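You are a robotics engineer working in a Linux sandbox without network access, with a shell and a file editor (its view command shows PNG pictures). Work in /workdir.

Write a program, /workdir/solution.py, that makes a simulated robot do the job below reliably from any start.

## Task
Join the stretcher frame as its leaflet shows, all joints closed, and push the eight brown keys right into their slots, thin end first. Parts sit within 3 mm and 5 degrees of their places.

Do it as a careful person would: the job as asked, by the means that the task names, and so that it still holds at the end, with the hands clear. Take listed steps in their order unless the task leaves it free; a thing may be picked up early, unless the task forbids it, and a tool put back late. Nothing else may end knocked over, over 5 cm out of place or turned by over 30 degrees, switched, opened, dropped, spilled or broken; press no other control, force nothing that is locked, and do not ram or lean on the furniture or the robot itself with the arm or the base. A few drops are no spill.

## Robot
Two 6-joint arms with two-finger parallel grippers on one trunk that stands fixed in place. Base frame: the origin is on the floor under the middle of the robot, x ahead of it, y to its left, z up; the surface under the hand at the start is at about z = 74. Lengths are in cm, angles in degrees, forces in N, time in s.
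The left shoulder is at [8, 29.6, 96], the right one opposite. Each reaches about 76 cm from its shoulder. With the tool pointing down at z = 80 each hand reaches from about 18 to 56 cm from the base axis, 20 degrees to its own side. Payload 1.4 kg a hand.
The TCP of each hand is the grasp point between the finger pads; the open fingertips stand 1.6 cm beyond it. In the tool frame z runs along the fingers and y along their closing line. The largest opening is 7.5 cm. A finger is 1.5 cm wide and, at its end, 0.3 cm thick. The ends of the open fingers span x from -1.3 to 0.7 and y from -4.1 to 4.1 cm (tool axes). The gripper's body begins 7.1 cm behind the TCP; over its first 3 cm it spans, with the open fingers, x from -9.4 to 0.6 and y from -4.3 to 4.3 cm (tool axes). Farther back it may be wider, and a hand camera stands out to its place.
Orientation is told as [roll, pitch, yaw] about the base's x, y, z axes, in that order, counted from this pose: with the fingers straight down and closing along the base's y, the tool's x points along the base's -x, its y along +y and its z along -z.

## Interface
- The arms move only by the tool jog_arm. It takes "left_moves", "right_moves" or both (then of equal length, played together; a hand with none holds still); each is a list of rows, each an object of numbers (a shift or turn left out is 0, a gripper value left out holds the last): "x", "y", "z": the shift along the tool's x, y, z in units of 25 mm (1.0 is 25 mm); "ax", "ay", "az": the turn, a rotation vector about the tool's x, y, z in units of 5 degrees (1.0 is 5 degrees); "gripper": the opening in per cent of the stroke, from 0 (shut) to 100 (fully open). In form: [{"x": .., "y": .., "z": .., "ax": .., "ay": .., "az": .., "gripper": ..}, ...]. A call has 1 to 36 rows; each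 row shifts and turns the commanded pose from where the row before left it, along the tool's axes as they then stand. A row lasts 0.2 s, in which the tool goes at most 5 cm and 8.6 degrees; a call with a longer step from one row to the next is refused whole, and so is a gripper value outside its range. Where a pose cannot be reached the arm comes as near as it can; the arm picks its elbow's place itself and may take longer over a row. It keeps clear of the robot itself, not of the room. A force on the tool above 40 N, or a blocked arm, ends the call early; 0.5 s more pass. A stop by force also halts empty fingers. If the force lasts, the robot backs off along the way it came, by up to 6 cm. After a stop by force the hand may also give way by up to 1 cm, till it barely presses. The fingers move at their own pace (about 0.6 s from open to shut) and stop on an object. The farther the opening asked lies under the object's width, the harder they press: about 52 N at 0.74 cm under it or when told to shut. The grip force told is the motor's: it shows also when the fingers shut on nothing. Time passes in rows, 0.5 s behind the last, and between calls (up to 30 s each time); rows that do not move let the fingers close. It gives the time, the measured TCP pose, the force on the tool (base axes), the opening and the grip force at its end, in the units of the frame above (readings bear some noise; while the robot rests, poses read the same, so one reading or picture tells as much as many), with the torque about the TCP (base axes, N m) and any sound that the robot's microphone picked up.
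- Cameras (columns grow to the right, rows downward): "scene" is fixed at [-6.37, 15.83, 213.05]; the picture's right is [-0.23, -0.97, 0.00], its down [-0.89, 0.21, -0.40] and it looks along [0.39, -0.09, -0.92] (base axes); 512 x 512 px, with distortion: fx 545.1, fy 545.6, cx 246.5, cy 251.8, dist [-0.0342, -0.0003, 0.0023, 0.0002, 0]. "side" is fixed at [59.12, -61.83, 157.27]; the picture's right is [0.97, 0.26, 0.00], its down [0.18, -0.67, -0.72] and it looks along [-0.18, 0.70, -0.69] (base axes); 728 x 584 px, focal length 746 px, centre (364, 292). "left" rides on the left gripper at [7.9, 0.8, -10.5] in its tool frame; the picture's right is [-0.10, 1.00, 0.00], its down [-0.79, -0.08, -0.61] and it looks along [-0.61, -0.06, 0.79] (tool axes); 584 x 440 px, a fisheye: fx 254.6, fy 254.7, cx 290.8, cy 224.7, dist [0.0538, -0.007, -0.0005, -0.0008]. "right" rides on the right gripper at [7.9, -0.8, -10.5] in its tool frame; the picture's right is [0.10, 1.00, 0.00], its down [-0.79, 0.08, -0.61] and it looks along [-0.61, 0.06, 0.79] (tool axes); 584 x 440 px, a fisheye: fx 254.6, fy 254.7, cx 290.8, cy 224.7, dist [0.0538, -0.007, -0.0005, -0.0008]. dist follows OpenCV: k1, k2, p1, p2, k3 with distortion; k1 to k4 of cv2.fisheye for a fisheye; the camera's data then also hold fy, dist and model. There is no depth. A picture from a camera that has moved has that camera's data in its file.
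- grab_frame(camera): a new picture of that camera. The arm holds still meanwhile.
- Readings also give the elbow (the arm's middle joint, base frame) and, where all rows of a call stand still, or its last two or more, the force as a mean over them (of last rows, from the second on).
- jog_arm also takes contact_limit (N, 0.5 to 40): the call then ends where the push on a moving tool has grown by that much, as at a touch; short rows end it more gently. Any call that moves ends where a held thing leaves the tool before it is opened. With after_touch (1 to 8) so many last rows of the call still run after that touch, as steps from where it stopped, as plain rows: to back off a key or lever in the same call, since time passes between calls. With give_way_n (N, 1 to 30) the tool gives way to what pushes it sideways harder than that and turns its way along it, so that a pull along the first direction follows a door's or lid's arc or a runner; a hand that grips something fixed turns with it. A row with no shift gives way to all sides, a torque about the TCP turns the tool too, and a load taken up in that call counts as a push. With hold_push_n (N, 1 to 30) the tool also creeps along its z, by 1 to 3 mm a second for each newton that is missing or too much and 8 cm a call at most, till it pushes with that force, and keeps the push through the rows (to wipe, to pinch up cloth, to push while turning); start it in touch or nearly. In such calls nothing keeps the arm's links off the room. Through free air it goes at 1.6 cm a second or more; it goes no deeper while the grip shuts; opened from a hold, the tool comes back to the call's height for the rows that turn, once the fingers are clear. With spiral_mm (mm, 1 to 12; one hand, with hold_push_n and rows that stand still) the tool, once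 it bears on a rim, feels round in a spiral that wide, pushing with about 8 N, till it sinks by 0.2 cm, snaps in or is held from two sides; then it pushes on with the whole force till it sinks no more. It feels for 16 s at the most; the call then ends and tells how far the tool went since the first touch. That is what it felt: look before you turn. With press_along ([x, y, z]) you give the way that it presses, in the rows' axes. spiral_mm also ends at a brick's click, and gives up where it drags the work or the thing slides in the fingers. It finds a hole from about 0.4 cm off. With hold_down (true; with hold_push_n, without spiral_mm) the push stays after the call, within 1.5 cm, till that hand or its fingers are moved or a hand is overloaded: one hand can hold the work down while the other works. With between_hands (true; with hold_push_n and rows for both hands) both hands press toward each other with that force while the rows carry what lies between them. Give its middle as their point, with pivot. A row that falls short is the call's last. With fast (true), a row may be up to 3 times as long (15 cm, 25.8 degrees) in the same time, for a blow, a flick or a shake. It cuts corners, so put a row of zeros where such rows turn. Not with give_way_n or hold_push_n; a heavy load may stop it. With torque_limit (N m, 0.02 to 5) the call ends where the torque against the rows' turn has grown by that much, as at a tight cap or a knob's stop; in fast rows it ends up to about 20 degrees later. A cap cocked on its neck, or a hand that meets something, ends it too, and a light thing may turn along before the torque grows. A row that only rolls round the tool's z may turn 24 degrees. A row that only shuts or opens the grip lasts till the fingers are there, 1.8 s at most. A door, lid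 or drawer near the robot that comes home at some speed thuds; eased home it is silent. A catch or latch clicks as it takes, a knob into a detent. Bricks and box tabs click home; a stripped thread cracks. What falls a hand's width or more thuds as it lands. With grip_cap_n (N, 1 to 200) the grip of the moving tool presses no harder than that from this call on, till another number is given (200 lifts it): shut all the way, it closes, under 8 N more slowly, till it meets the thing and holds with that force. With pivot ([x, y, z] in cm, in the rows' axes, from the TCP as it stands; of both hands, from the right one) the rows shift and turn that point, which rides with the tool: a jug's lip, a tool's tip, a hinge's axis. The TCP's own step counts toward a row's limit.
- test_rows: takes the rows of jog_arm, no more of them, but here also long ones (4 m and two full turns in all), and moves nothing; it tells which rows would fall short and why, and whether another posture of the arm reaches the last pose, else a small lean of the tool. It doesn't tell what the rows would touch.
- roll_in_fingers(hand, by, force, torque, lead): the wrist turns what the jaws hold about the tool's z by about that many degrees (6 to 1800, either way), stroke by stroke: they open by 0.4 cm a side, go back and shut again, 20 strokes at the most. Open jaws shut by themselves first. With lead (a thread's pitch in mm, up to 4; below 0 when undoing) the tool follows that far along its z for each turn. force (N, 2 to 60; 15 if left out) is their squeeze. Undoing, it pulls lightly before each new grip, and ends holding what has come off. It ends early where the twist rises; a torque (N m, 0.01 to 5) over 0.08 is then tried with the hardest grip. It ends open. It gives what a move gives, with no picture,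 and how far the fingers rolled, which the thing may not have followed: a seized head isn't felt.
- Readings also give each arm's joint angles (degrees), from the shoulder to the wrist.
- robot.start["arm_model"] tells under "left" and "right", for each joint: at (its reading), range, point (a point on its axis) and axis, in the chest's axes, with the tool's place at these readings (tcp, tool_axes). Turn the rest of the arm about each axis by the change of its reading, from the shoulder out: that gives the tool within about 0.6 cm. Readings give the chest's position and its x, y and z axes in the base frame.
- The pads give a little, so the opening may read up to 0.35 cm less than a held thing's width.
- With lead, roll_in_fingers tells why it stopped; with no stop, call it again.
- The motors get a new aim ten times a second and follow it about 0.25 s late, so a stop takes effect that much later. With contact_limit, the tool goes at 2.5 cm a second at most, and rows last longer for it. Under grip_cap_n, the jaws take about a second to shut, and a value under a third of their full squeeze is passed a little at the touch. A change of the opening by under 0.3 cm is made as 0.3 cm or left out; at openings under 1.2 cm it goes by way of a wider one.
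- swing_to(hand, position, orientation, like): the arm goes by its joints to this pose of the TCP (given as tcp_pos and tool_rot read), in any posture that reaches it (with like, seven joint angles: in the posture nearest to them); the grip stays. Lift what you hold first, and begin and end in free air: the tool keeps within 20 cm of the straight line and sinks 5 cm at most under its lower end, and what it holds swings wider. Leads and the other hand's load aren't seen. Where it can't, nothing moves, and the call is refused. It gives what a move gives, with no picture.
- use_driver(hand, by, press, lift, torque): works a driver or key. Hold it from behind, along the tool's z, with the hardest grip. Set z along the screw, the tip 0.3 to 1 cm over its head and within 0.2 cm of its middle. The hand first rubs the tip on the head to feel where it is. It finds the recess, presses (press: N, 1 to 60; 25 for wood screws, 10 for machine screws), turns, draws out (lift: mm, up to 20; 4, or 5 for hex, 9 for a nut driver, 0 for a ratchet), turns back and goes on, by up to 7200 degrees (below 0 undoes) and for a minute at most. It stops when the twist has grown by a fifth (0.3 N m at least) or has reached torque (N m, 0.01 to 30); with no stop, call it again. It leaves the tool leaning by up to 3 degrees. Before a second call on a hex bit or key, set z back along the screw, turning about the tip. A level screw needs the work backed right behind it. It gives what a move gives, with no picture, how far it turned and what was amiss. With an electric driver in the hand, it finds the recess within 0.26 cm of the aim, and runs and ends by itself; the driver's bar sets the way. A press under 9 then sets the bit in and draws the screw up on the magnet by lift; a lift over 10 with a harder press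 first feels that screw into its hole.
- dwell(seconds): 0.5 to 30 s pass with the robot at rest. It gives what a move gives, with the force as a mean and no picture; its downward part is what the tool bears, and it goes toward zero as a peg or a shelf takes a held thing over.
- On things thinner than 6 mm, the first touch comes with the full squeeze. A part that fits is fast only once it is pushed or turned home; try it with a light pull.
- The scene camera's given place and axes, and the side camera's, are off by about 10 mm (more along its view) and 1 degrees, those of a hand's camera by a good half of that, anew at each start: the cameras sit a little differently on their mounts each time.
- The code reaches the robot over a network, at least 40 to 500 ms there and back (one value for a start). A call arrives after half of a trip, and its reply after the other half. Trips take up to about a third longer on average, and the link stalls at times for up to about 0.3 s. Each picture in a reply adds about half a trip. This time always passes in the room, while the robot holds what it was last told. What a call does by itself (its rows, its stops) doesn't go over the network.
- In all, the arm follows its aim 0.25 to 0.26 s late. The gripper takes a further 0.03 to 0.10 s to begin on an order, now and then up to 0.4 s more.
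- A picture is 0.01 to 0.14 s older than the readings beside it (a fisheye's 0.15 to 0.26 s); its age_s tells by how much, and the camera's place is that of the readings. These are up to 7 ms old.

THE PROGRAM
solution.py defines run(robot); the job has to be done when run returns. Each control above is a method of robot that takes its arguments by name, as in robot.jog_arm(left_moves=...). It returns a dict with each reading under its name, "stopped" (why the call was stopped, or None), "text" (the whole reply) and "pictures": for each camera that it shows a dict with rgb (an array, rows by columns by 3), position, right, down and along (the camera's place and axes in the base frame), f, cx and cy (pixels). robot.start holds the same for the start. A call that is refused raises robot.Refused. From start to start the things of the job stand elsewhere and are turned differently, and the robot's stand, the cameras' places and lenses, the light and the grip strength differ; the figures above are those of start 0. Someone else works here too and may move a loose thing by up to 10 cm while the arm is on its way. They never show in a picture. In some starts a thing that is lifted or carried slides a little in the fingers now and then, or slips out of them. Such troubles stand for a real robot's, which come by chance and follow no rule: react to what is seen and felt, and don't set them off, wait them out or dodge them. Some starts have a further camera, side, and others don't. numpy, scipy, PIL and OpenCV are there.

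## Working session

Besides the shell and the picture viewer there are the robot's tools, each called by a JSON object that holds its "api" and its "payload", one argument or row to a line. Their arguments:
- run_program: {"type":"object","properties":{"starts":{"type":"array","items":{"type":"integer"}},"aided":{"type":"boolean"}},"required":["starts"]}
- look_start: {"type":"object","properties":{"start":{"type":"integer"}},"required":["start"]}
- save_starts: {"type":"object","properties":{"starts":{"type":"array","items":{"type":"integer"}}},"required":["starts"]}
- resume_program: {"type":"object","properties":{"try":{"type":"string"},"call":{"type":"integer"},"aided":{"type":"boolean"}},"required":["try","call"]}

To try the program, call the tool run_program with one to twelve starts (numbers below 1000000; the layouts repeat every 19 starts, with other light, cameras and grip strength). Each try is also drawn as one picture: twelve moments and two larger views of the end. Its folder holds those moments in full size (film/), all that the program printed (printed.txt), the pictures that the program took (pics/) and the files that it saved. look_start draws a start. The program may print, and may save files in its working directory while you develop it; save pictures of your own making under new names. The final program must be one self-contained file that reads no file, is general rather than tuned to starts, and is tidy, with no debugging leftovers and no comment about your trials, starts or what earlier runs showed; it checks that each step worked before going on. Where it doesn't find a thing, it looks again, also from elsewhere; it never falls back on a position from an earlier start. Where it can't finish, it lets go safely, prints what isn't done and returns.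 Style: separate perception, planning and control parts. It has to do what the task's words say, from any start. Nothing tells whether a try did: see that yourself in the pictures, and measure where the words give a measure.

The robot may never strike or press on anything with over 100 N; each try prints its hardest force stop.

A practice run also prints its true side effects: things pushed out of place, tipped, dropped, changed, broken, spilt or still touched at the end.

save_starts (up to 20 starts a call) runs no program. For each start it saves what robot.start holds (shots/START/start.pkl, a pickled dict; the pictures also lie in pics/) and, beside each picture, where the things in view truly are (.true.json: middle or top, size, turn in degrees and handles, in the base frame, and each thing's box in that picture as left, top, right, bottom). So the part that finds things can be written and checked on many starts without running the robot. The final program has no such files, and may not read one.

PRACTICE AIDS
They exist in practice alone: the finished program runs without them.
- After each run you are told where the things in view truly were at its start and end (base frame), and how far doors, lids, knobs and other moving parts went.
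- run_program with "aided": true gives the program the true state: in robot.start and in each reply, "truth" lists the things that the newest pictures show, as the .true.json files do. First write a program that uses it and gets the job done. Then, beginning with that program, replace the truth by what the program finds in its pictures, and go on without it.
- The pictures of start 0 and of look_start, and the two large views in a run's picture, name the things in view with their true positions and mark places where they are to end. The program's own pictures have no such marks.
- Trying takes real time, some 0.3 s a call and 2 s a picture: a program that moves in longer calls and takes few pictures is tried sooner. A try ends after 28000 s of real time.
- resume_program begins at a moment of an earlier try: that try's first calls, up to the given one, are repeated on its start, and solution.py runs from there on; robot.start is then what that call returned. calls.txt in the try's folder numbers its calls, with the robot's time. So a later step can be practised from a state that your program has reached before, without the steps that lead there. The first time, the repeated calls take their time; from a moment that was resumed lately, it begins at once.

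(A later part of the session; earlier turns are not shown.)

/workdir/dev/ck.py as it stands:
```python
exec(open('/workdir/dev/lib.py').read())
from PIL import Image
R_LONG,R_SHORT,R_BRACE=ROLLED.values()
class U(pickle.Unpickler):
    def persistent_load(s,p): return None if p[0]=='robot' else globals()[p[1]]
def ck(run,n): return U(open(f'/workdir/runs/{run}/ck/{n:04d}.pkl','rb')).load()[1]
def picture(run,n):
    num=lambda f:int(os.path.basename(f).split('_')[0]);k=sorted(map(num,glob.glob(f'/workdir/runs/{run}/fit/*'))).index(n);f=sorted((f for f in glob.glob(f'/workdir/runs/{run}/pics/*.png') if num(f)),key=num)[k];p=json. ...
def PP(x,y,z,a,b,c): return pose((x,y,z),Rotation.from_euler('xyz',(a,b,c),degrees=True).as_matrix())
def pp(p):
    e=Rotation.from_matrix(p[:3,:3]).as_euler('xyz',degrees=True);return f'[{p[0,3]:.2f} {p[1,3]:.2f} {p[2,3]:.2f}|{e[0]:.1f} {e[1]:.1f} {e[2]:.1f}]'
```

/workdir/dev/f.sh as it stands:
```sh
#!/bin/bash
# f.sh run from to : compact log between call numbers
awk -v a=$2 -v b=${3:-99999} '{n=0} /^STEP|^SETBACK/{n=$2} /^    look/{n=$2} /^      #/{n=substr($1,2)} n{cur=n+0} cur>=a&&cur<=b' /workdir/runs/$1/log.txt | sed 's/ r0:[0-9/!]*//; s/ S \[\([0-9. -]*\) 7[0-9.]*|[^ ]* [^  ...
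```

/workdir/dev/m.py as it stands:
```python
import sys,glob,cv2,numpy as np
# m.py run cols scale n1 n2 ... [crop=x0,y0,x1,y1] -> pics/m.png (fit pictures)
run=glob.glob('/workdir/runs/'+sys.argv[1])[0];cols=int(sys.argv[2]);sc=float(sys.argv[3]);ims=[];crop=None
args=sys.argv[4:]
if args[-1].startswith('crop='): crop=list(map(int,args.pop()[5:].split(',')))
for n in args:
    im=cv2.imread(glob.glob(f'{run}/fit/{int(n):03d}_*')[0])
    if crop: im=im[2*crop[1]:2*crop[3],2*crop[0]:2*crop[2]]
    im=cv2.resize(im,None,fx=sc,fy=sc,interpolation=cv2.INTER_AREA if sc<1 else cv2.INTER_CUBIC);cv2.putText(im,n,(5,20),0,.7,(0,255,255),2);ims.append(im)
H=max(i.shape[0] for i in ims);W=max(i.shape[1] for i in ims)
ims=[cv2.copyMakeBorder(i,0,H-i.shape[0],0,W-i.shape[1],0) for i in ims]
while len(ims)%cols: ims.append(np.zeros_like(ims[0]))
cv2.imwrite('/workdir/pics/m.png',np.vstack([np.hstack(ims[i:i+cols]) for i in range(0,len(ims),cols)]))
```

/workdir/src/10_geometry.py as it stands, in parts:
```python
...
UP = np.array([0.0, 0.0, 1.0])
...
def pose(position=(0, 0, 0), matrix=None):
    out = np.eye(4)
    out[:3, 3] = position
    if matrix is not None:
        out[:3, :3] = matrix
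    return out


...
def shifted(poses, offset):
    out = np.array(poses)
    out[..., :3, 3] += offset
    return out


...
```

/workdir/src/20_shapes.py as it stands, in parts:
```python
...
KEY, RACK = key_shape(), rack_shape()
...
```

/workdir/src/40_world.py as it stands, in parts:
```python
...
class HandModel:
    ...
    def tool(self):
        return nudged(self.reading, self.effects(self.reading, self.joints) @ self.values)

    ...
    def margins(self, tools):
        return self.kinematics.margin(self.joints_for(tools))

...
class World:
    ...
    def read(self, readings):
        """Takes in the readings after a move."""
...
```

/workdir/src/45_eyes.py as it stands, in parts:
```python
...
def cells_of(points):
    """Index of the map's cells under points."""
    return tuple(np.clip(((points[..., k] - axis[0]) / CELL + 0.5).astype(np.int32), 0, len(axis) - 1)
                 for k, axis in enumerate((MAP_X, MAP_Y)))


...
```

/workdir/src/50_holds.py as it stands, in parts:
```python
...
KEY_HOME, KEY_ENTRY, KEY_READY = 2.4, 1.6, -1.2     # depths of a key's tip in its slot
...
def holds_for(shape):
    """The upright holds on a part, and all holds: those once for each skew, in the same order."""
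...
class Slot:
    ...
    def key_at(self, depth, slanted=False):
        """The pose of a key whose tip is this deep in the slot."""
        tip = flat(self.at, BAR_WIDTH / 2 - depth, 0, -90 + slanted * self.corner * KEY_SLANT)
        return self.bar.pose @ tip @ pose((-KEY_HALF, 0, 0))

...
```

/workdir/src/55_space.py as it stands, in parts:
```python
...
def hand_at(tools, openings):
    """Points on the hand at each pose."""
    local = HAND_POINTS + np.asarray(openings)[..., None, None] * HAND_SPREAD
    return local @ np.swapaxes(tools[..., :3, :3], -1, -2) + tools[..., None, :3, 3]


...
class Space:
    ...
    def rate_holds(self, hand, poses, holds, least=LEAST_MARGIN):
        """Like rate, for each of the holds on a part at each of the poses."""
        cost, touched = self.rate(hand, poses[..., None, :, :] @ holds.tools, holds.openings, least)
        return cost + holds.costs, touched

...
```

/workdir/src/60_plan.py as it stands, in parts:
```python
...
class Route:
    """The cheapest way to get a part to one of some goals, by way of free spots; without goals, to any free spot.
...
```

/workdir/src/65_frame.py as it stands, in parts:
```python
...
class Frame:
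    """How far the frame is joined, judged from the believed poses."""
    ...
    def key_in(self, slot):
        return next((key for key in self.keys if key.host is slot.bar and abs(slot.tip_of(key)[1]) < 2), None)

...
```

```bash
cd /workdir && grep -n "LOST" runs/031_start13/log.txt | head -3 | cut -c1-200; grep "^ bring k\|^  take k\|^  drag\|^  view\|^  survey" runs/031_start13/log.txt | cut -c1-130 | sed -n 1,70p | tail -62; cat runs/031_start13/printed.txt
```

```text
1785:    look 1343 right 0.8s r0:184/221 S1:49/49! L2:10/10! b3:102/102! s4:107/120! s5:38/38! k12:4/7! LOST k9
1824:    look 1374 right 0.8s r0:185/219 S1:66/77! L2:10/10! b3:36/39! s4:43/44! s5:55/57! k8:4/8! k12:4/7! LOST k9
1861:    look 1403 right 0.9s r0:200/233 S1:14/14! L2:10/10! b3:36/39! s4:43/44! s5:14/14! k8:4/8! k12:4/7! LOST k9
  view [ 69.32 -14.83  75.75] [1. 0. 0.]
  view [ 69.32 -14.83  75.75] [1. 0. 0.]
  view [37.19 -0.15 75.75] [ 1.   -0.01 -0.  ]
  view [37.2  -0.14 75.75] [ 1.   -0.01 -0.  ]
  view [48.89 34.13 75.76] [-0.98  0.18  0.  ]
  view [52.17 33.52 75.76] [ 0.98 -0.18  0.  ]
  view [52.18 33.52 75.76] [ 0.98 -0.18 -0.  ]
  view [47.13  0.43 75.76] [0.87 0.5  0.  ]
  survey
  view [52.36 20.65 76.62]
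  view [ 51.86 -11.11  76.62]
  view [52.45 20.41 76.61]
  view [ 51.96 -11.13  76.62]
 bring k8[55.36 -23.46 75.87|0.0 0.0 -94.0]
  take k8[55.36 -23.46 75.87|0.0 0.0 -94.0] right hold(at-1.9 flip0 p0 sk0)
 bring k8[36.66 -11.44 74.25|-0.0 -0.0 -60.2]
  take k8[36.66 -11.44 74.25|-0.0 -0.0 -60.2] left hold(at-1.9 flip0 p14 sk0)
 bring k6[60.59 -23.80 75.87|0.0 0.0 -93.9]
  take k6[60.59 -23.80 75.87|0.0 0.0 -93.9] right hold(at-1.9 flip0 p0 sk8)
 bring k6[36.72 -23.62 74.25|-0.0 -0.0 -59.6]
  take k6[36.72 -23.62 74.25|-0.0 -0.0 -59.6] right hold(at-1.9 flip0 p14 sk0)
 bring k12[45.02 -22.73 75.87|0.0 -0.0 -93.8]
  take k12[45.02 -22.73 75.87|0.0 -0.0 -93.8] right hold(at-2.1 flip1 p-7 sk0)
 bring k7[50.24 -23.07 75.88|0.0 0.0 -93.8]
  take k7[50.24 -23.07 75.88|0.0 0.0 -93.8] right hold(at-2.1 flip1 p0 sk0)
 bring k7[33.86 -11.29 74.25|-0.0 -0.0 -120.3]
  take k7[33.86 -11.29 74.25|-0.0 -0.0 -120.3] left hold(at-2.1 flip1 p-7 sk0)
 bring k11[54.94 -31.37 75.87|0.0 0.0 -93.7]
  take k11[54.94 -31.37 75.87|0.0 0.0 -93.7] right hold(at-1.9 flip0 p0 sk0)
 bring k13[49.80 -31.00 75.87|0.0 0.0 -93.6]
  take k13[49.80 -31.00 75.87|0.0 0.0 -93.6] right hold(at-2.1 flip1 p0 sk0)
 bring k10[44.52 -30.71 75.87|-0.0 0.0 -93.8]
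  take k10[44.52 -30.71 75.87|-0.0 0.0 -93.8] right hold(at-2.1 flip1 p7 sk0)
 bring k10[33.80 -11.30 74.25|-0.0 0.0 -120.1]
  take k10[33.80 -11.30 74.25|-0.0 0.0 -120.1] left hold(at-2.1 flip1 p0 sk0)
 bring k9[60.13 -31.73 75.87|-0.0 0.0 -93.7]
  view [ 60.13 -31.73  75.87]
 bring k9[60.12 -31.73 75.87|-0.0 0.0 -93.7]
  drag k9[60.12 -31.73 75.87|-0.0 0.0 -93.7] right hold(at0.0 flip0 p15 sk15.0) c3.3 [-4. -4.  0.]
 bring k9[60.30 -32.71 75.86|0.0 0.0 -119.0]
  view [ 60.3  -32.71  75.86]
 bring k9[60.25 -32.70 75.91|-0.3 -0.3 -119.0]
  drag k9[60.25 -32.70 75.91|-0.3 -0.3 -119.0] right hold(at-0.1 flip1 p0 sk15.0) c4.8 [ 4. -3.  0.]
  view [ 64.24 -35.7   74.  ]
 bring k9[60.68 -32.97 75.86|0.0 0.1 -122.1]
  view [ 60.68 -32.97  75.86]
 bring k9[60.67 -32.98 75.88|0.3 -0.3 -122.1]
  drag k9[60.67 -32.98 75.88|0.3 -0.3 -122.1] right hold(at-0.1 flip1 p0 sk15.0) c5.2 [ 4. -3.  0.]
  view [ 64.67 -35.97  74.  ]
 bring k9[61.04 -33.30 75.87|0.5 0.8 -121.2]
  view [ 61.04 -33.3   75.87]
 bring k9[61.04 -33.30 75.86|0.2 0.4 -120.8]
  drag k9[61.04 -33.30 75.86|0.2 0.4 -120.8] right hold(at-0.1 flip1 p0 sk15.0) c4.9 [ 4. -2.  0.]
  view [ 65.03 -35.27  74.  ]
 bring k9[62.65 -34.28 74.64|0.3 -0.2 48.4]
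  view [ 62.65 -34.28  74.64]
  view [ 62.64 -34.29  74.  ]
  survey
 bring k9[62.59 -34.26 74.65|0.1 -0.2 51.4]
  drag k9[62.59 -34.26 74.65|0.1 -0.2 51.4] right hold(at0.1 flip0 p15 sk-15.0) c5.6 [-4.  0.  0.]
  view [ 58.59 -34.26  74.  ]
  survey
Not done: 1 of the keys are not right in.
```

View /workdir/runs/031_start13/film.png

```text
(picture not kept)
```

```bash
cd /workdir && grep -B3 -m1 "^ bring k9" runs/031_start13/log.txt | cut -c1-100; cat > /tmp/d13.py <<'E'
exec(open('/workdir/dev/ck.py').read())
n=int(sys.argv[1]);J=ck('031_start13',n);P=J.planner;W=J.world;F=Frame(W);k=W.all[9]
print(pp(k.pose),pp(W.rack.pose))
slot=[s for s in F.slots if not F.key_in(s)][0]
r=Route(P,k,[[slot.key_at(KEY_READY, True), slot.key_at(KEY_ENTRY, True)]])
up,al=holds_for(KEY)
hand=W.hands['right'];sp=r.space
c,t=sp.rate_holds(hand,k.pose,al)
tools=k.pose@al.tools;m=np.minimum(hand.margins(tools), hand.margins(shifted(tools, 3 * UP)) + 1)
pts=hand_at(tools,al.openings);cells=cells_of(pts);hit=pts[...,2]<sp.hard[cells]
for i,h in enumerate(al.holds):
    if m[i]>-3: print(h.skew,int(h.tool[0,0]>0),round(np.degrees(np.arcsin(h.tool[0,2]))),f'm{m[i]:.1f} c{c[i]:.1f} on{r.onward[1][i]:.1f}',[(np.round(p,1).tolist(),round(float(z),1)) for p,z in zip(pts[i][hit[i]][:2],sp.hard[cells][i][hit[i]])])
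E
python3 /tmp/d13.py $(grep -B3 -m1 "^ bring k9" runs/031_start13/log.txt | grep STEP | cut -d' ' -f2)
```

```text
      #1277 l n=6 t=1759.5 p=[50.02, 21.55, 80.27] r=[0.4, 2.9, -3.5] F=[-0.6, 0.1, -0.1] w=6.69 g=0
    look 1278 left 0.3s r0:10/11 S1:77/98 L2:189/192 b3:102/102 s4:107/120 s5:41/41 k12:4/7!
STEP 1278 t=1759.5 s4[-0.02  0.08 -0.03] s5[0.   0.05 0.42] b3[-0.03  0.08 -0.09] L2[-0.04  0.25  0.
 bring k9[60.13 -31.73 75.87|-0.0 0.0 -93.7]
[60.13 -31.73 75.87|-0.0 0.0 -93.7] [52.54 -27.64 74.00|0.0 0.1 176.3]
8 0 0 m10.5 c3.8 oninf []
8 0 -7 m10.2 c4.4 oninf []
8 0 7 m10.3 c3.2 oninf []
8 0 -14 m9.3 c6.2 oninf []
8 0 14 m9.5 c2.9 oninf []
8 1 0 m8.5 c3.6 oninf []
8 1 -7 m9.7 c4.2 oninf []
8 1 7 m6.4 c1.4 oninf []
8 1 -14 m10.4 c6.2 oninf []
8 1 14 m3.5 c4.0 oninf []
16 0 0 m19.4 c5.1 oninf []
16 0 -7 m18.8 c5.7 oninf []
16 0 7 m19.4 c2.4 oninf []
16 0 -14 m17.7 c7.7 oninf []
16 0 14 m18.9 c4.2 oninf []
16 1 0 m17.8 c4.9 oninf []
16 1 -7 m18.9 c5.5 oninf []
16 1 7 m16.1 c2.4 oninf []
16 1 -14 m19.5 c7.5 oninf []
16 1 14 m13.8 c4.2 oninf []
23 0 0 m25.3 cinf oninf [([58.1, -30.8, 75.6], 75.6)]
23 0 -7 m24.6 cinf oninf [([58.1, -30.9, 75.5], 75.6)]
23 0 7 m25.4 c6.5 oninf []
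23 0 -14 m23.5 cinf oninf [([58.2, -30.9, 75.4], 75.6), ([52.9, -40.9, 79.3], 79.5)]
23 0 14 m25.0 c6.1 oninf []
23 1 0 m23.9 c6.8 oninf []
23 1 -7 m25.0 c7.4 oninf []
23 1 7 m22.2 c4.3 oninf []
23 1 -14 m25.5 c9.2 oninf []
23 1 14 m20.0 c6.1 oninf []
```

```bash
cd /workdir && ls runs/031_start5/fit | awk -F_ '$1>560 && $1<680' | tr '\n' ' '; W=170 dev/f.sh 031_start5 560 680 | grep -v '#' | grep "STEP\|press\|held" | cut -c1-170; python3 dev/m.py 031_start5 2 0.55 571 579 $(ls runs/031_start5/fit | awk -F_ '$1>600 && $1<680 {print $1}' | sed -n '3p;4p')
```

```text
567_left.jpg 571_left.jpg 575_left.jpg 579_left.jpg 590_left.jpg 595_left.jpg 599_left.jpg 606_left.jpg 610_left.jpg 612_left.jpg 614_left.jpg 616_left.jpg 620_left.jpg 641_left.jpg 647_left.jpg 650_left.jpg 652_left.jpg 658_left.jpg 662_left.jpg 664_left.jpg 666_left.jpg 668_left.jpg 671_left.jpg held L2 [33.11 15.74 75.70|-0.0 0.0 -91.0] grip [-3.29 -0.25 1.22|180.0 -12.7 -178.1] T[34.3,16.3,75.7] 88.0 misfit [-0.17  1.38 -1.34] off 0.10 S[51.29 16.01 90.3] RACK 
held L2 [34.01 15.65 75.70|0.0 0.0 -89.7] grip [-3.41 -0.20 1.24|-178.2 -12.8 -179.4] T[35.2,16.3,75.7] 89.0 misfit [-0.29  1.37  0.12] off -0.04 S[52.18 16.00 90.2] RACK
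held L2 [35.58 15.52 75.70|-0.0 0.0 -90.5] grip [-3.45 -0.23 1.27|-178.0 -12.9 -178.5] T[36.8,16.2,75.7] 89.0 misfit [-0.34  1.4  -0.74] off -0.12 S[53.78 15.93 90.2] RAC
held L2 [37.25 15.32 75.70|-0.0 0.0 -91.8] grip [-3.60 -0.27 1.29|-178.4 -13.0 -177.2] T[38.5,16.2,75.7] 87.0 misfit [-0.83  1.37 -1.57] off -0.38 S[55.43 16.08 89.8] RAC
held L2 [38.34 15.28 75.70|-0.0 0.0 -89.7] grip [-3.63 0.02 1.21|-178.3 -13.1 -179.8] T[39.5,16.1,75.7] 89.0 misfit [-0.96  0.83  0.75] off -0.25 S[55.98 16.09 89.5] RACK
held L2 [39.05 15.39 75.70|-0.0 0.0 -89.7] grip [-3.66 0.02 1.24|-178.2 -13.6 -179.8] T[40.2,16.2,75.7] 89.0 misfit [-0.99  0.88  1.15] off -0.32 S[56.74 16.13 89.2] RACK
held L2 [39.10 15.42 75.70|-0.0 0.0 -89.7] grip [-3.70 0.02 1.27|-178.2 -14.7 -179.8] T[40.3,16.3,75.8] 89.0 misfit [-1.07  0.85  1.32] off -0.34 S[56.76 16.19 89.0] RACK
held L2 [39.21 15.68 75.70|0.0 0.0 -89.7] grip [-3.73 0.00 1.27|-179.5 -14.8 -179.8] T[40.4,16.5,75.7] 89.0 misfit [-0.85  0.88  1.28] off -0.30 S[56.90 16.24 89.1] RACK 
STEP 610 t=838.8 s4[-0.36  0.26  1.61] s5[-0.36  0.03  2.33] b3[-0.4   0.04 -0.21] L2[-0.99  1.21  1.23] keys 
STEP 614 t=850.7 s4[-0.44  0.71 -0.  ] s5[-0.37  0.46  0.15] b3[-0.39  0.06 -0.26] L2[-0.4   1.28  1.41] keys 
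press S1[57.16 16.06 75.71|-0.2 0.0 88.7] left hold(at3.1 flip0 p-12 sk0) c0.6
held S1 [56.57 16.09 75.70|0.0 0.0 89.3] grip [3.46 -0.03 1.29|178.5 11.9 -179.9] T[57.6,16.0,75.7] -91.0 RACK 0.01 gap 0.71
held S1 [55.59 16.13 75.70|-0.0 0.0 89.6] grip [3.46 0.03 1.22|-178.0 12.0 -179.8] T[57.1,16.0,75.8] -91.0 RACK 0.14 gap 0.25
held S1 [55.51 16.09 75.70|-0.0 0.0 89.7] grip [3.45 0.03 1.22|-178.0 12.1 -179.9] T[57.0,16.0,75.8] -91.0 RACK 0.17 gap 0.26
held S1 [55.47 16.26 75.70|-0.0 0.0 89.9] grip [3.45 0.04 1.23|-177.9 12.1 -180.0] T[56.9,16.0,75.8] -91.0 RACK 0.15 gap 0.24
held S1 [55.49 16.56 75.70|0.0 0.0 89.7] grip [3.45 0.00 1.27|179.8 11.9 180.0] T[56.7,16.3,75.7] -91.0 RACK -0.21 gap 0.37
STEP 662 t=905.0 s4[-0.29  0.31  1.79] s5[-0.32  0.19  0.75] b3[-0.44  0.2   0.73] L2[-0.48  0.29  0.35] keys 
STEP 666 t=916.8 s4[-0.15  0.06  0.82] s5[-0.11  0.36  0.65] b3[-0.14  0.21  0.76] L2[-0.23  0.28  0.61] keys 
press S1[55.51 16.10 75.70|-0.0 -0.0 89.5] left hold(at3.1 flip0 p0 sk0) c0.3
```

View /workdir/pics/m.png

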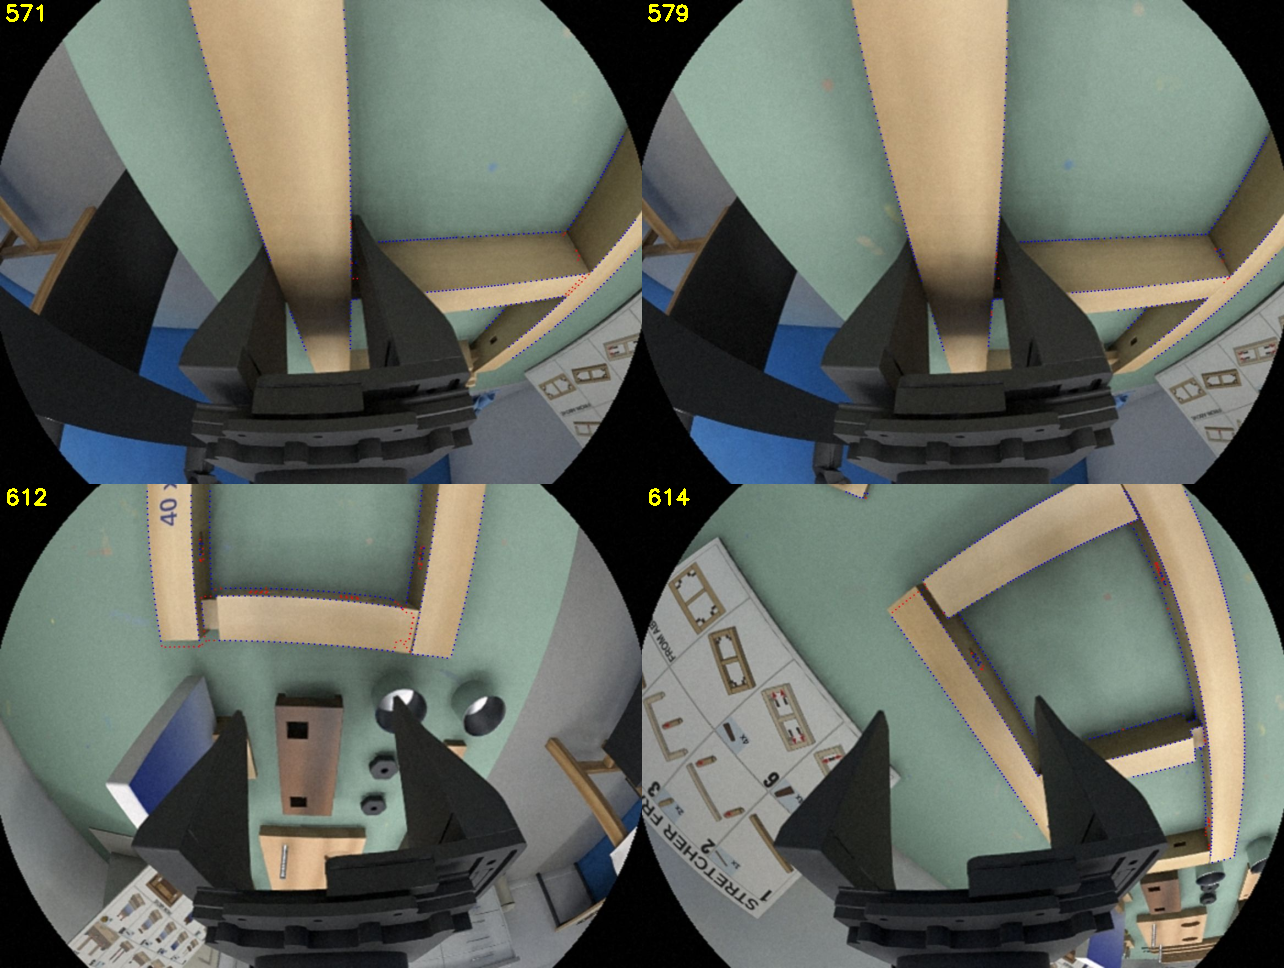

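```bash
cd /workdir && cat src/45_eyes.py; grep -n "class Setback" -A8 src/*.py | head -14
```

```text
# ======================================================================================
# Perception: the bench's free area, and keeping every part in sight
# ======================================================================================

CELL = 0.25
MAP_X, MAP_Y = np.arange(5, 100, CELL), np.arange(-70, 80, CELL)
SURE_HEIGHT, TALLEST = 79.5, 93.0       # an unknown thing is taken to reach the first, and may reach the second
KEY_HEIGHTS = KEY_THICK / 2 + np.array([TABLE_Z + RACK_TOP, TABLE_Z, BAR_TOP, TABLE_Z + RACK_PLATE])


def cells_of(points):
    """Index of the map's cells under points."""
    return tuple(np.clip(((points[..., k] - axis[0]) / CELL + 0.5).astype(np.int32), 0, len(axis) - 1)
                 for k, axis in enumerate((MAP_X, MAP_Y)))


class Terrain:
    """Where the bench is bare, and how high the things that aren't the job's may reach, from a scene picture."""

    def __init__(self, view, things):
        bare = (view.colours.bench > 0.5) | (cv2.dilate(silhouette(view, things), disc(3)) > 0)
        bare = cv2.morphologyEx(bare.astype(np.uint8), cv2.MORPH_CLOSE, disc(3))
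        bare = cv2.morphologyEx(bare, cv2.MORPH_OPEN, disc(3)) * view.usable
        self.top = np.full((len(MAP_X), len(MAP_Y)), TALLEST, np.float32)
        for z in (90, 87, 84, 82, SURE_HEIGHT, TABLE_Z):
            self.top[overhead(view, bare, MAP_X, MAP_Y, z) > 0.5] = z
        green = overhead(view, view.colours.bench, MAP_X, MAP_Y, TABLE_Z) > 0.5
        green = cv2.morphologyEx(green.astype(np.uint8), cv2.MORPH_OPEN, disc(2))
        columns = green.sum(0) * CELL > 15
        ys, starts = MAP_Y[columns], MAP_X[green.argmax(0)[columns]]
        lines = lattice(np.arange(10, 45, 0.2), np.linspace(-0.06, 0.06, 25))
        votes = np.exp(-((lines[:, :1] + lines[:, 1:] * ys - starts) / 0.3) ** 2).sum(1)
        front, slope = lines[votes.argmax()]
        inward = MAP_X[:, None] - front - slope * MAP_Y
        self.bench = (self.top == TABLE_Z) & (inward > 0) & (MAP_Y > ys.min()) & (MAP_Y < ys.max())
        self.top[inward < 1.5] = TABLE_Z


class Eyes:
    """Takes pictures, keeps the world up to date with them and finds parts that are not where they were."""

    def __init__(self, robot):
        self.robot, self.world = robot, World(robot.start)
        self.terrain = None

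    def look(self, camera):
        world = self.world
        view = world.view_of(camera, self.robot.grab_frame(camera=camera)["pictures"][camera])
        misfits = world.observe(view, world.things)
        found = [thing for thing in misfits if self.follow(view, thing)]
        found += self.find_lost(view)
        if found:
            world.observe(view, found, wary=False)
        self.tell_apart(view)
        return view

    def survey(self):
        """Looks at the whole bench from the fixed camera."""
        view = self.look("scene")
        if self.terrain is None or not any(thing.lost for thing in self.world.all):
            self.terrain = Terrain(view, self.world.things)

    def follow(self, view, thing):
        """Tries for a thing that doesn't fit its place whether it lies close by; it is lost if it is plainly gone."""
        if thing.holder:
            return self.follow_load(view, thing)
        if thing.shown < 15 or not (view.hand or absent(view, thing)):
            return False
        shapes = [thing.shape.kind, ROLLED[thing.shape.kind]] if thing.tumbled else [thing.shape]
        body = best_fit(view, shapes, thing.pose, [body for body in view.bodies if body is not thing])
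        if view.hand and body.share > 0.7 and body.matched >= 15:
            self.world.unsettle(thing)
            if not thing.host:
                thing.shape, thing.pose = body.shape, body.pose
            return True
        if thing.shape is not RACK and absent(view, thing) and self.may_be_gone(thing):
            self.world.lose(thing)
            self.world.update(view)
        return False

    @staticmethod
    def may_be_gone(thing):
        """Whether a thing can leave its place by itself; a key that is home can't."""
        return not thing.host or abs(thing.grip[1, 3]) > BAR_WIDTH / 2 + 0.4

    def follow_load(self, view, thing):
        """Finds a part that has slid or tipped in the fingers."""
        tool, others = thing.holder.tool, [body for body in view.bodies if body is not thing]
        tip = 15 if thing.shape is KEY else 5
        slips = lattice([0], [0], (0, 0.5) if thing.shape is KEY else (0, 0.7, 1.4, 2.1), [0], (0, tip, -tip), [0])
        bodies = [snapped(view, thing.shape, tool @ nudged(pose(), slip) @ thing.grip, others,
                          (0.8, 0.03, 0.4, 0.3, tip / 2, 0.3)) for slip in slips]
        body = max(bodies, key=lambda body: body.merit + 0.2 * (body is bodies[0]))
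        if body.share > 0.7:
            thing.grip = inverse(tool) @ body.pose
            self.world.carry()
        self.world.unsettle(thing)
        return True

    def find_lost(self, view):
        """Searches a picture for the lost things: near their last place, or all over the bench."""
        found = []
        for group in ([self.world.rack], self.world.longs, self.world.pieces, self.world.keys):
            lost = [thing for thing in group if thing.lost]
            if not lost:
                continue
            if group is self.world.keys and not self.world.rack.lost and all(key.pose is None for key in lost):
                centre, radius = self.world.rack.pose[:3, 3], 12
            elif view.hand:
                centre, radius = apply(view.pose, (0, 0, view.pose[2, 3] - TABLE_Z)), 22
            else:
                centre, radius = np.array([52.0, 8.0]), 50
            for body in sorted(self.sightings(view, lost, centre, radius), key=lambda b: -b.merit):
                if lost and self.may_lie(body.shape, body.pose):
                    thing = min(lost, key=lambda t: 0 if t.pose is None else norm(t.pose[:2, 3] - body.pose[:2, 3]))
                    self.adopt(view, thing, body)
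                    found.append(thing)
                    lost.remove(thing)
        return found

    def sightings(self, view, lost, centre, radius):
        """Yields the bodies like the lost things that a picture shows beside those that are accounted for."""
        shape = lost[0].shape.kind
        shapes = [SHORT, BRACE] if shape in (SHORT, BRACE) else [shape]
        shapes += [ROLLED[thing.shape.kind] for thing in lost if thing.tumbled]
        for height in KEY_HEIGHTS if shape is KEY else [rest_height(shape)]:
            for rough in itertools.islice(search(view, shapes[0], height, view.bodies, centre, radius), 14):
                if not self.may_lie(shape, rough):
                    continue
                body = max((best_fit(view, shapes, rough @ flat(0, 0, 0, end), view.bodies)
                            for end in ((0, 180) if shape is KEY else (0,))), key=lambda body: body.merit)
                if body.merit > (0.5 if view.hand else 0.25 if shape is RACK else 0.4) and body.matched >= 8:
                    yield body

    def may_lie(self, shape, where):
        """Whether there is room for a thing at this pose and, for a key, something for it to lie on."""
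        spine = apply(where, lattice(np.linspace(-0.7, 0.7, 9) * shape.half[0], [0], [0]))
        support = TABLE_Z
        for other in self.world.things:
            local = np.abs(apply(inverse(other.pose), spine))
            over = (local[:, :2] < other.shape.half[:2]).all(1) & (other.holder is None)
            if over.any() and (shape is not KEY or other.shape is KEY):
                return False
            if over[4]:
                on_rail = abs(local[4, 1] - RAIL_AT) < RAIL_WIDTH / 2
                support = TABLE_Z + (RACK_TOP if on_rail else RACK_PLATE) if other.shape is RACK else BAR_TOP
        if shape is not KEY:
            return True
        ring = cells_of(apply(where, lattice((-2.5, 0, 2.5), (-2, 2), [0])))
        if support == TABLE_Z and (self.terrain is None or self.terrain.bench[ring].mean() < 0.8):
            return False
        return abs(where[2, 3] - KEY_THICK / 2 - support) < 0.1

    def adopt(self, view, thing, body):
        """Takes a body that was found in a picture for a lost thing."""
        where = body.pose
        if thing.pose is not None and thing.shape is not KEY and where[:3, 0] @ thing.pose[:3, 0] < 0:
            where = where @ flat(0, 0, 0, 180)
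        rough = 3.0 if thing.pose is None else 1.5
        fallen = thing.shape is KEY and thing.pose is not None and where[2, 3] > TABLE_Z + KEY_THICK
        askew = (0.3, 4, 4) if fallen else (0.003, 0.02, 0.02)
        if thing.pose is None:
            thing.shape = body.shape
        elif thing.tumbled:
            thing.shape = thing.shape.kind if body.shape is body.shape.kind else ROLLED[thing.shape.kind]
            where = level(where, rest_height(thing.shape))
        self.world.put(thing, where, (rough, rough, *askew, 6))
        thing.facing = min(thing.facing, 1.0)
        self.world.update(view)

    def tell_apart(self, view):
        """Gathers evidence on which bar is stamped, which piece is the brace and where the holes face."""
        world = self.world
        seen = [thing for thing in view.seen if not (thing.holder or thing.lost or thing.tumbled)]
        for bar in set(seen) & set(world.longs):
            bar.stamp = max(bar.stamp, stamp_cue(view, bar))
        if not self.brace_known() and all(piece.shape is piece.shape.kind for piece in world.pieces):
            for piece in set(seen) & set(world.pieces):
                others = [body for body in view.bodies if body is not piece]
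                brace, short = (snapped(view, shape, piece.pose, others) for shape in (BRACE, SHORT))
                piece.narrow += (brace.merit - short.merit) * min(short.shown / 100, 1)
            for piece in world.pieces:
                shape = BRACE if piece is max(world.pieces, key=lambda p: p.narrow) else SHORT
                if shape is not piece.shape and not piece.lost:
                    world.loosen([piece], (0.3, 0.3, 0, 0, 0, 1))
                piece.shape = shape
        for bar in seen:
            if view.hand and bar.shape in (LONG, SHORT):
                bar.facing = min(bar.facing + hole_cue(view, bar), 8.0)
                if bar.facing < 0 and not any(key.host is bar for key in world.keys):
                    bar.pose, bar.facing = bar.pose @ flat(0, 0, 0, 180), -bar.facing

    def brace_known(self):
        second, first = sorted(piece.narrow for piece in self.world.pieces)[1:]
        return first - second > 0.8

    def stamp_known(self):
        other, stamped = sorted(bar.stamp for bar in self.world.longs)
        return stamped > 0.025 and stamped > 2 * other


src/10_geometry.py:19:class Setback(Exception):
src/10_geometry.py-20-    """A step did not go as meant; the job looks again and plans anew."""
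src/10_geometry.py-21-
src/10_geometry.py-22-
src/10_geometry.py-23-class GiveUp(Exception):
src/10_geometry.py-24-    """The job can't be finished."""
src/10_geometry.py-25-
src/10_geometry.py-26-
src/10_geometry.py-27-# ======================================================================================
```

```bash
cd /workdir && cat src/35_search.py
```

```text
# ======================================================================================
# Perception: finding parts anywhere in a picture, and telling them apart
# ======================================================================================


def silhouette(view, bodies):
    """The pixels that these bodies cover."""
    mask = np.zeros(view.usable.shape, np.uint8)
    for body in bodies:
        place = view.local(body)
        for corners in body.shape.corners:
            steps = np.linspace(0, 1, 9)[:, None, None]
            points = apply(place, corners[:4] + steps * (corners[4:] - corners[:4]))
            for piece in zip(points, points[1:]):
                piece = np.vstack(piece)
                piece = piece[piece[:, 2] > 0.5]
                if len(piece) > 2:
                    cv2.fillConvexPoly(mask, cv2.convexHull(np.rint(view.pixels(piece)).astype(np.int32)), 1)
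    return mask


def overhead(view, image, xs, ys, z):
    """An image as it lies on a level grid; rows follow x and columns y."""
    points = np.stack(np.broadcast_arrays(xs[:, None], ys[None], z), -1)
    return sample(image.astype(np.float32), view.project(points))


def disc(radius):
    size = 2 * int(round(radius)) + 1
    return cv2.getStructuringElement(cv2.MORPH_ELLIPSE, (size, size))


@functools.cache
def stencil(shape, yaw, step):
    """Weights that are positive on a shape's footprint and negative on a ring around it."""
    corners = apply(flat(0, 0, 0, yaw), shape.corners)[..., 1::-1] / step
    half = int(np.abs(corners).max()) + 5
    inside = np.zeros((2 * half + 1,) * 2, np.uint8)
    for block in corners:
        cv2.fillConvexPoly(inside, cv2.convexHull(np.rint(16 * (block + half)).astype(np.int32)), 1, shift=4)
    ring, core = cv2.dilate(inside, disc(3)) - inside, cv2.erode(inside, disc(1))
    return (core / core.sum() - ring / ring.sum()).astype(np.float32)


def search(view, shape, height, others, centre, radius):
    """Yields rough level poses of a shape at this height whose footprint has the right colour, the best first.

    Only the square of this radius about the centre is searched; others are the bodies that are accounted for.
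    """
    length, width = 2 * shape.half[:2]
    step = 0.16 if shape is KEY else 0.33
    xs, ys = (np.arange(c - radius - length / 2, c + radius + length / 2, step) for c in centre[:2])
    if shape is KEY:
        image, others = view.colours.key, [body for body in others if body.shape.material[0] != WOOD]
    else:
        image = cv2.morphologyEx(view.colours.wood, cv2.MORPH_CLOSE, disc(4 if view.fisheye else 1))
    hidden = np.maximum(silhouette(view, others), ~view.usable)
    levels = height + 0.8 * shape.corners[0, :2, 2]
    column = np.min([overhead(view, np.maximum(image, hidden), xs, ys, z) for z in levels], 0)
    unknown = np.min([overhead(view, hidden, xs, ys, z) for z in levels], 0)
    evidence = column * (2 - unknown) - 1
    yaws = np.arange(0, 180, 2 if shape.kind is LONG else 6)
    scores = np.array([cv2.filter2D(evidence, -1, stencil(shape, yaw, step)) for yaw in yaws])
    best, cells = scores.max(0), np.stack(np.broadcast_arrays(xs[:, None], ys, height), -1)
    while best.max() > 1.1:
        i, j = np.unravel_index(best.argmax(), best.shape)
        found = flat(*cells[i, j], yaws[scores[:, i, j].argmax()])
        near = np.abs(apply(inverse(found), cells))
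        best[(near[..., 0] < 0.7 * length) & (near[..., 1] < 0.9 * width)] = 0
        yield found


def snapped(view, shape, where, others, spread=(0.6, 0.6, 0.002, 0.02, 0.02, 4.0)):
    """A body of this shape, moved from a rough pose onto the picture's edges; merit tells how well it fits."""
    body, axes = Body(shape, where), both(where[:3, :3])
    scenery = [Body(other.shape, other.pose, other.rides, traced=False) for other in others]
    _, outline = fit(view, [body] + scenery, [body], axes @ spread_of(*spread) @ axes.T,
                     (12, 8, 5, 3, 2) if view.fisheye else (4, 3, 2, 2))
    body.merit = float(np.mean(outline.good / (1 + (outline.error / 0.4) ** 2))) if body.shown else 0.0
    return body


def best_fit(view, shapes, where, others):
    """Like snapped, for the best of several shapes; a bar is taken to lie on its side only if that is plain."""
    bodies = [snapped(view, shape, level(where, rest_height(shape)) if shape.kind in ROLLED else where, others)
              for shape in shapes]
    return max(bodies, key=lambda body: body.merit - 0.08 * (body.shape is not body.shape.kind))


def surface(view, body, points):
    """Where points on a body's surface lie in the picture, and whether each is in plain sight."""
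    local = apply(view.local(body), points.reshape(-1, 3))
    distance, _, _ = cast(view, view.bodies, unit(local))
    pixels = view.pixels(local)
    seen = view.inside(pixels) & (np.abs(distance - np.linalg.norm(local, axis=1)) < 0.15)
    return pixels.reshape(points.shape[:-1] + (2,)), seen.reshape(points.shape[:-1])


def absent(view, body):
    """Whether the place where a body's top should show has plainly not its colour."""
    pixels, seen = surface(view, body, lattice(np.linspace(-0.9, 0.9, 16), (-0.2, 0.2), [1]) * body.shape.core)
    colour = sample(view.colours.key if body.shape is KEY else view.colours.wood, pixels)
    return seen.sum() >= 8 and colour[seen].mean() < 0.6


def hole_cue(view, body):
    """Evidence that a bar's holes are in the face that its pose names (above 0) or in the opposite one.

    A face that looks blank counts for little, since a hole seen from above shows its lit floor.
    """
    evidence = 0.0
    patch = lattice((0.0, -1.9, 1.9), [0], np.linspace(-0.4, 0.4, 5)).reshape(3, 5, 3)
    for side in (1, -1):
        for centre in body.shape.holes[np.abs(body.shape.holes[:, 0]) < CORNER_AT - 1]:
            pixels, seen = surface(view, body, centre * (1, side, 1) + patch)
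            if seen.all() and norm(pixels[0, -1] - pixels[0, 0]) > 3:
                bright = np.log(sample(view.rgb, pixels)[..., :2].mean(2) + 5)
                evidence += side * np.clip(((bright[1:].min(0) - bright[0]).max() - 0.12) / 0.2, -0.1, 1)
    return evidence


def holes_on_top(view, bar):
    """Whether a bar that lies on its side has its holes up."""
    return hole_cue(view, Body(bar.shape.kind, bar.pose @ pose(matrix=rot((90, 0, 0))))) > 0.4


def stamp_cue(view, body):
    """How much darker and bluer than elsewhere the most inked stretch of a long bar's top is."""
    across = np.linspace(-1.2, 1.2, 13)
    points = lattice(np.arange(-18, 18.1, 0.2), across, [BAR_HEIGHT / 2]).reshape(-1, len(across), 3)
    pixels, seen = surface(view, body, points)
    seen = seen.all(1) & (np.linalg.norm(pixels[:, -1] - pixels[:, 0], axis=1) > 5)
    if seen.sum() < 60:
        return 0.0
    logs = np.log(sample(view.rgb, pixels[seen]) + 5)
    contrast = logs[:, 3:-3] - logs[:, [0, 1, -2, -1]].mean(1, keepdims=True)
    contrast -= np.median(contrast, 0)
    ink = np.minimum(-contrast[..., 0], contrast[..., 2] - contrast[..., 0]).mean(1)
    return np.convolve(ink, np.ones(25) / 25, "valid").max()
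```

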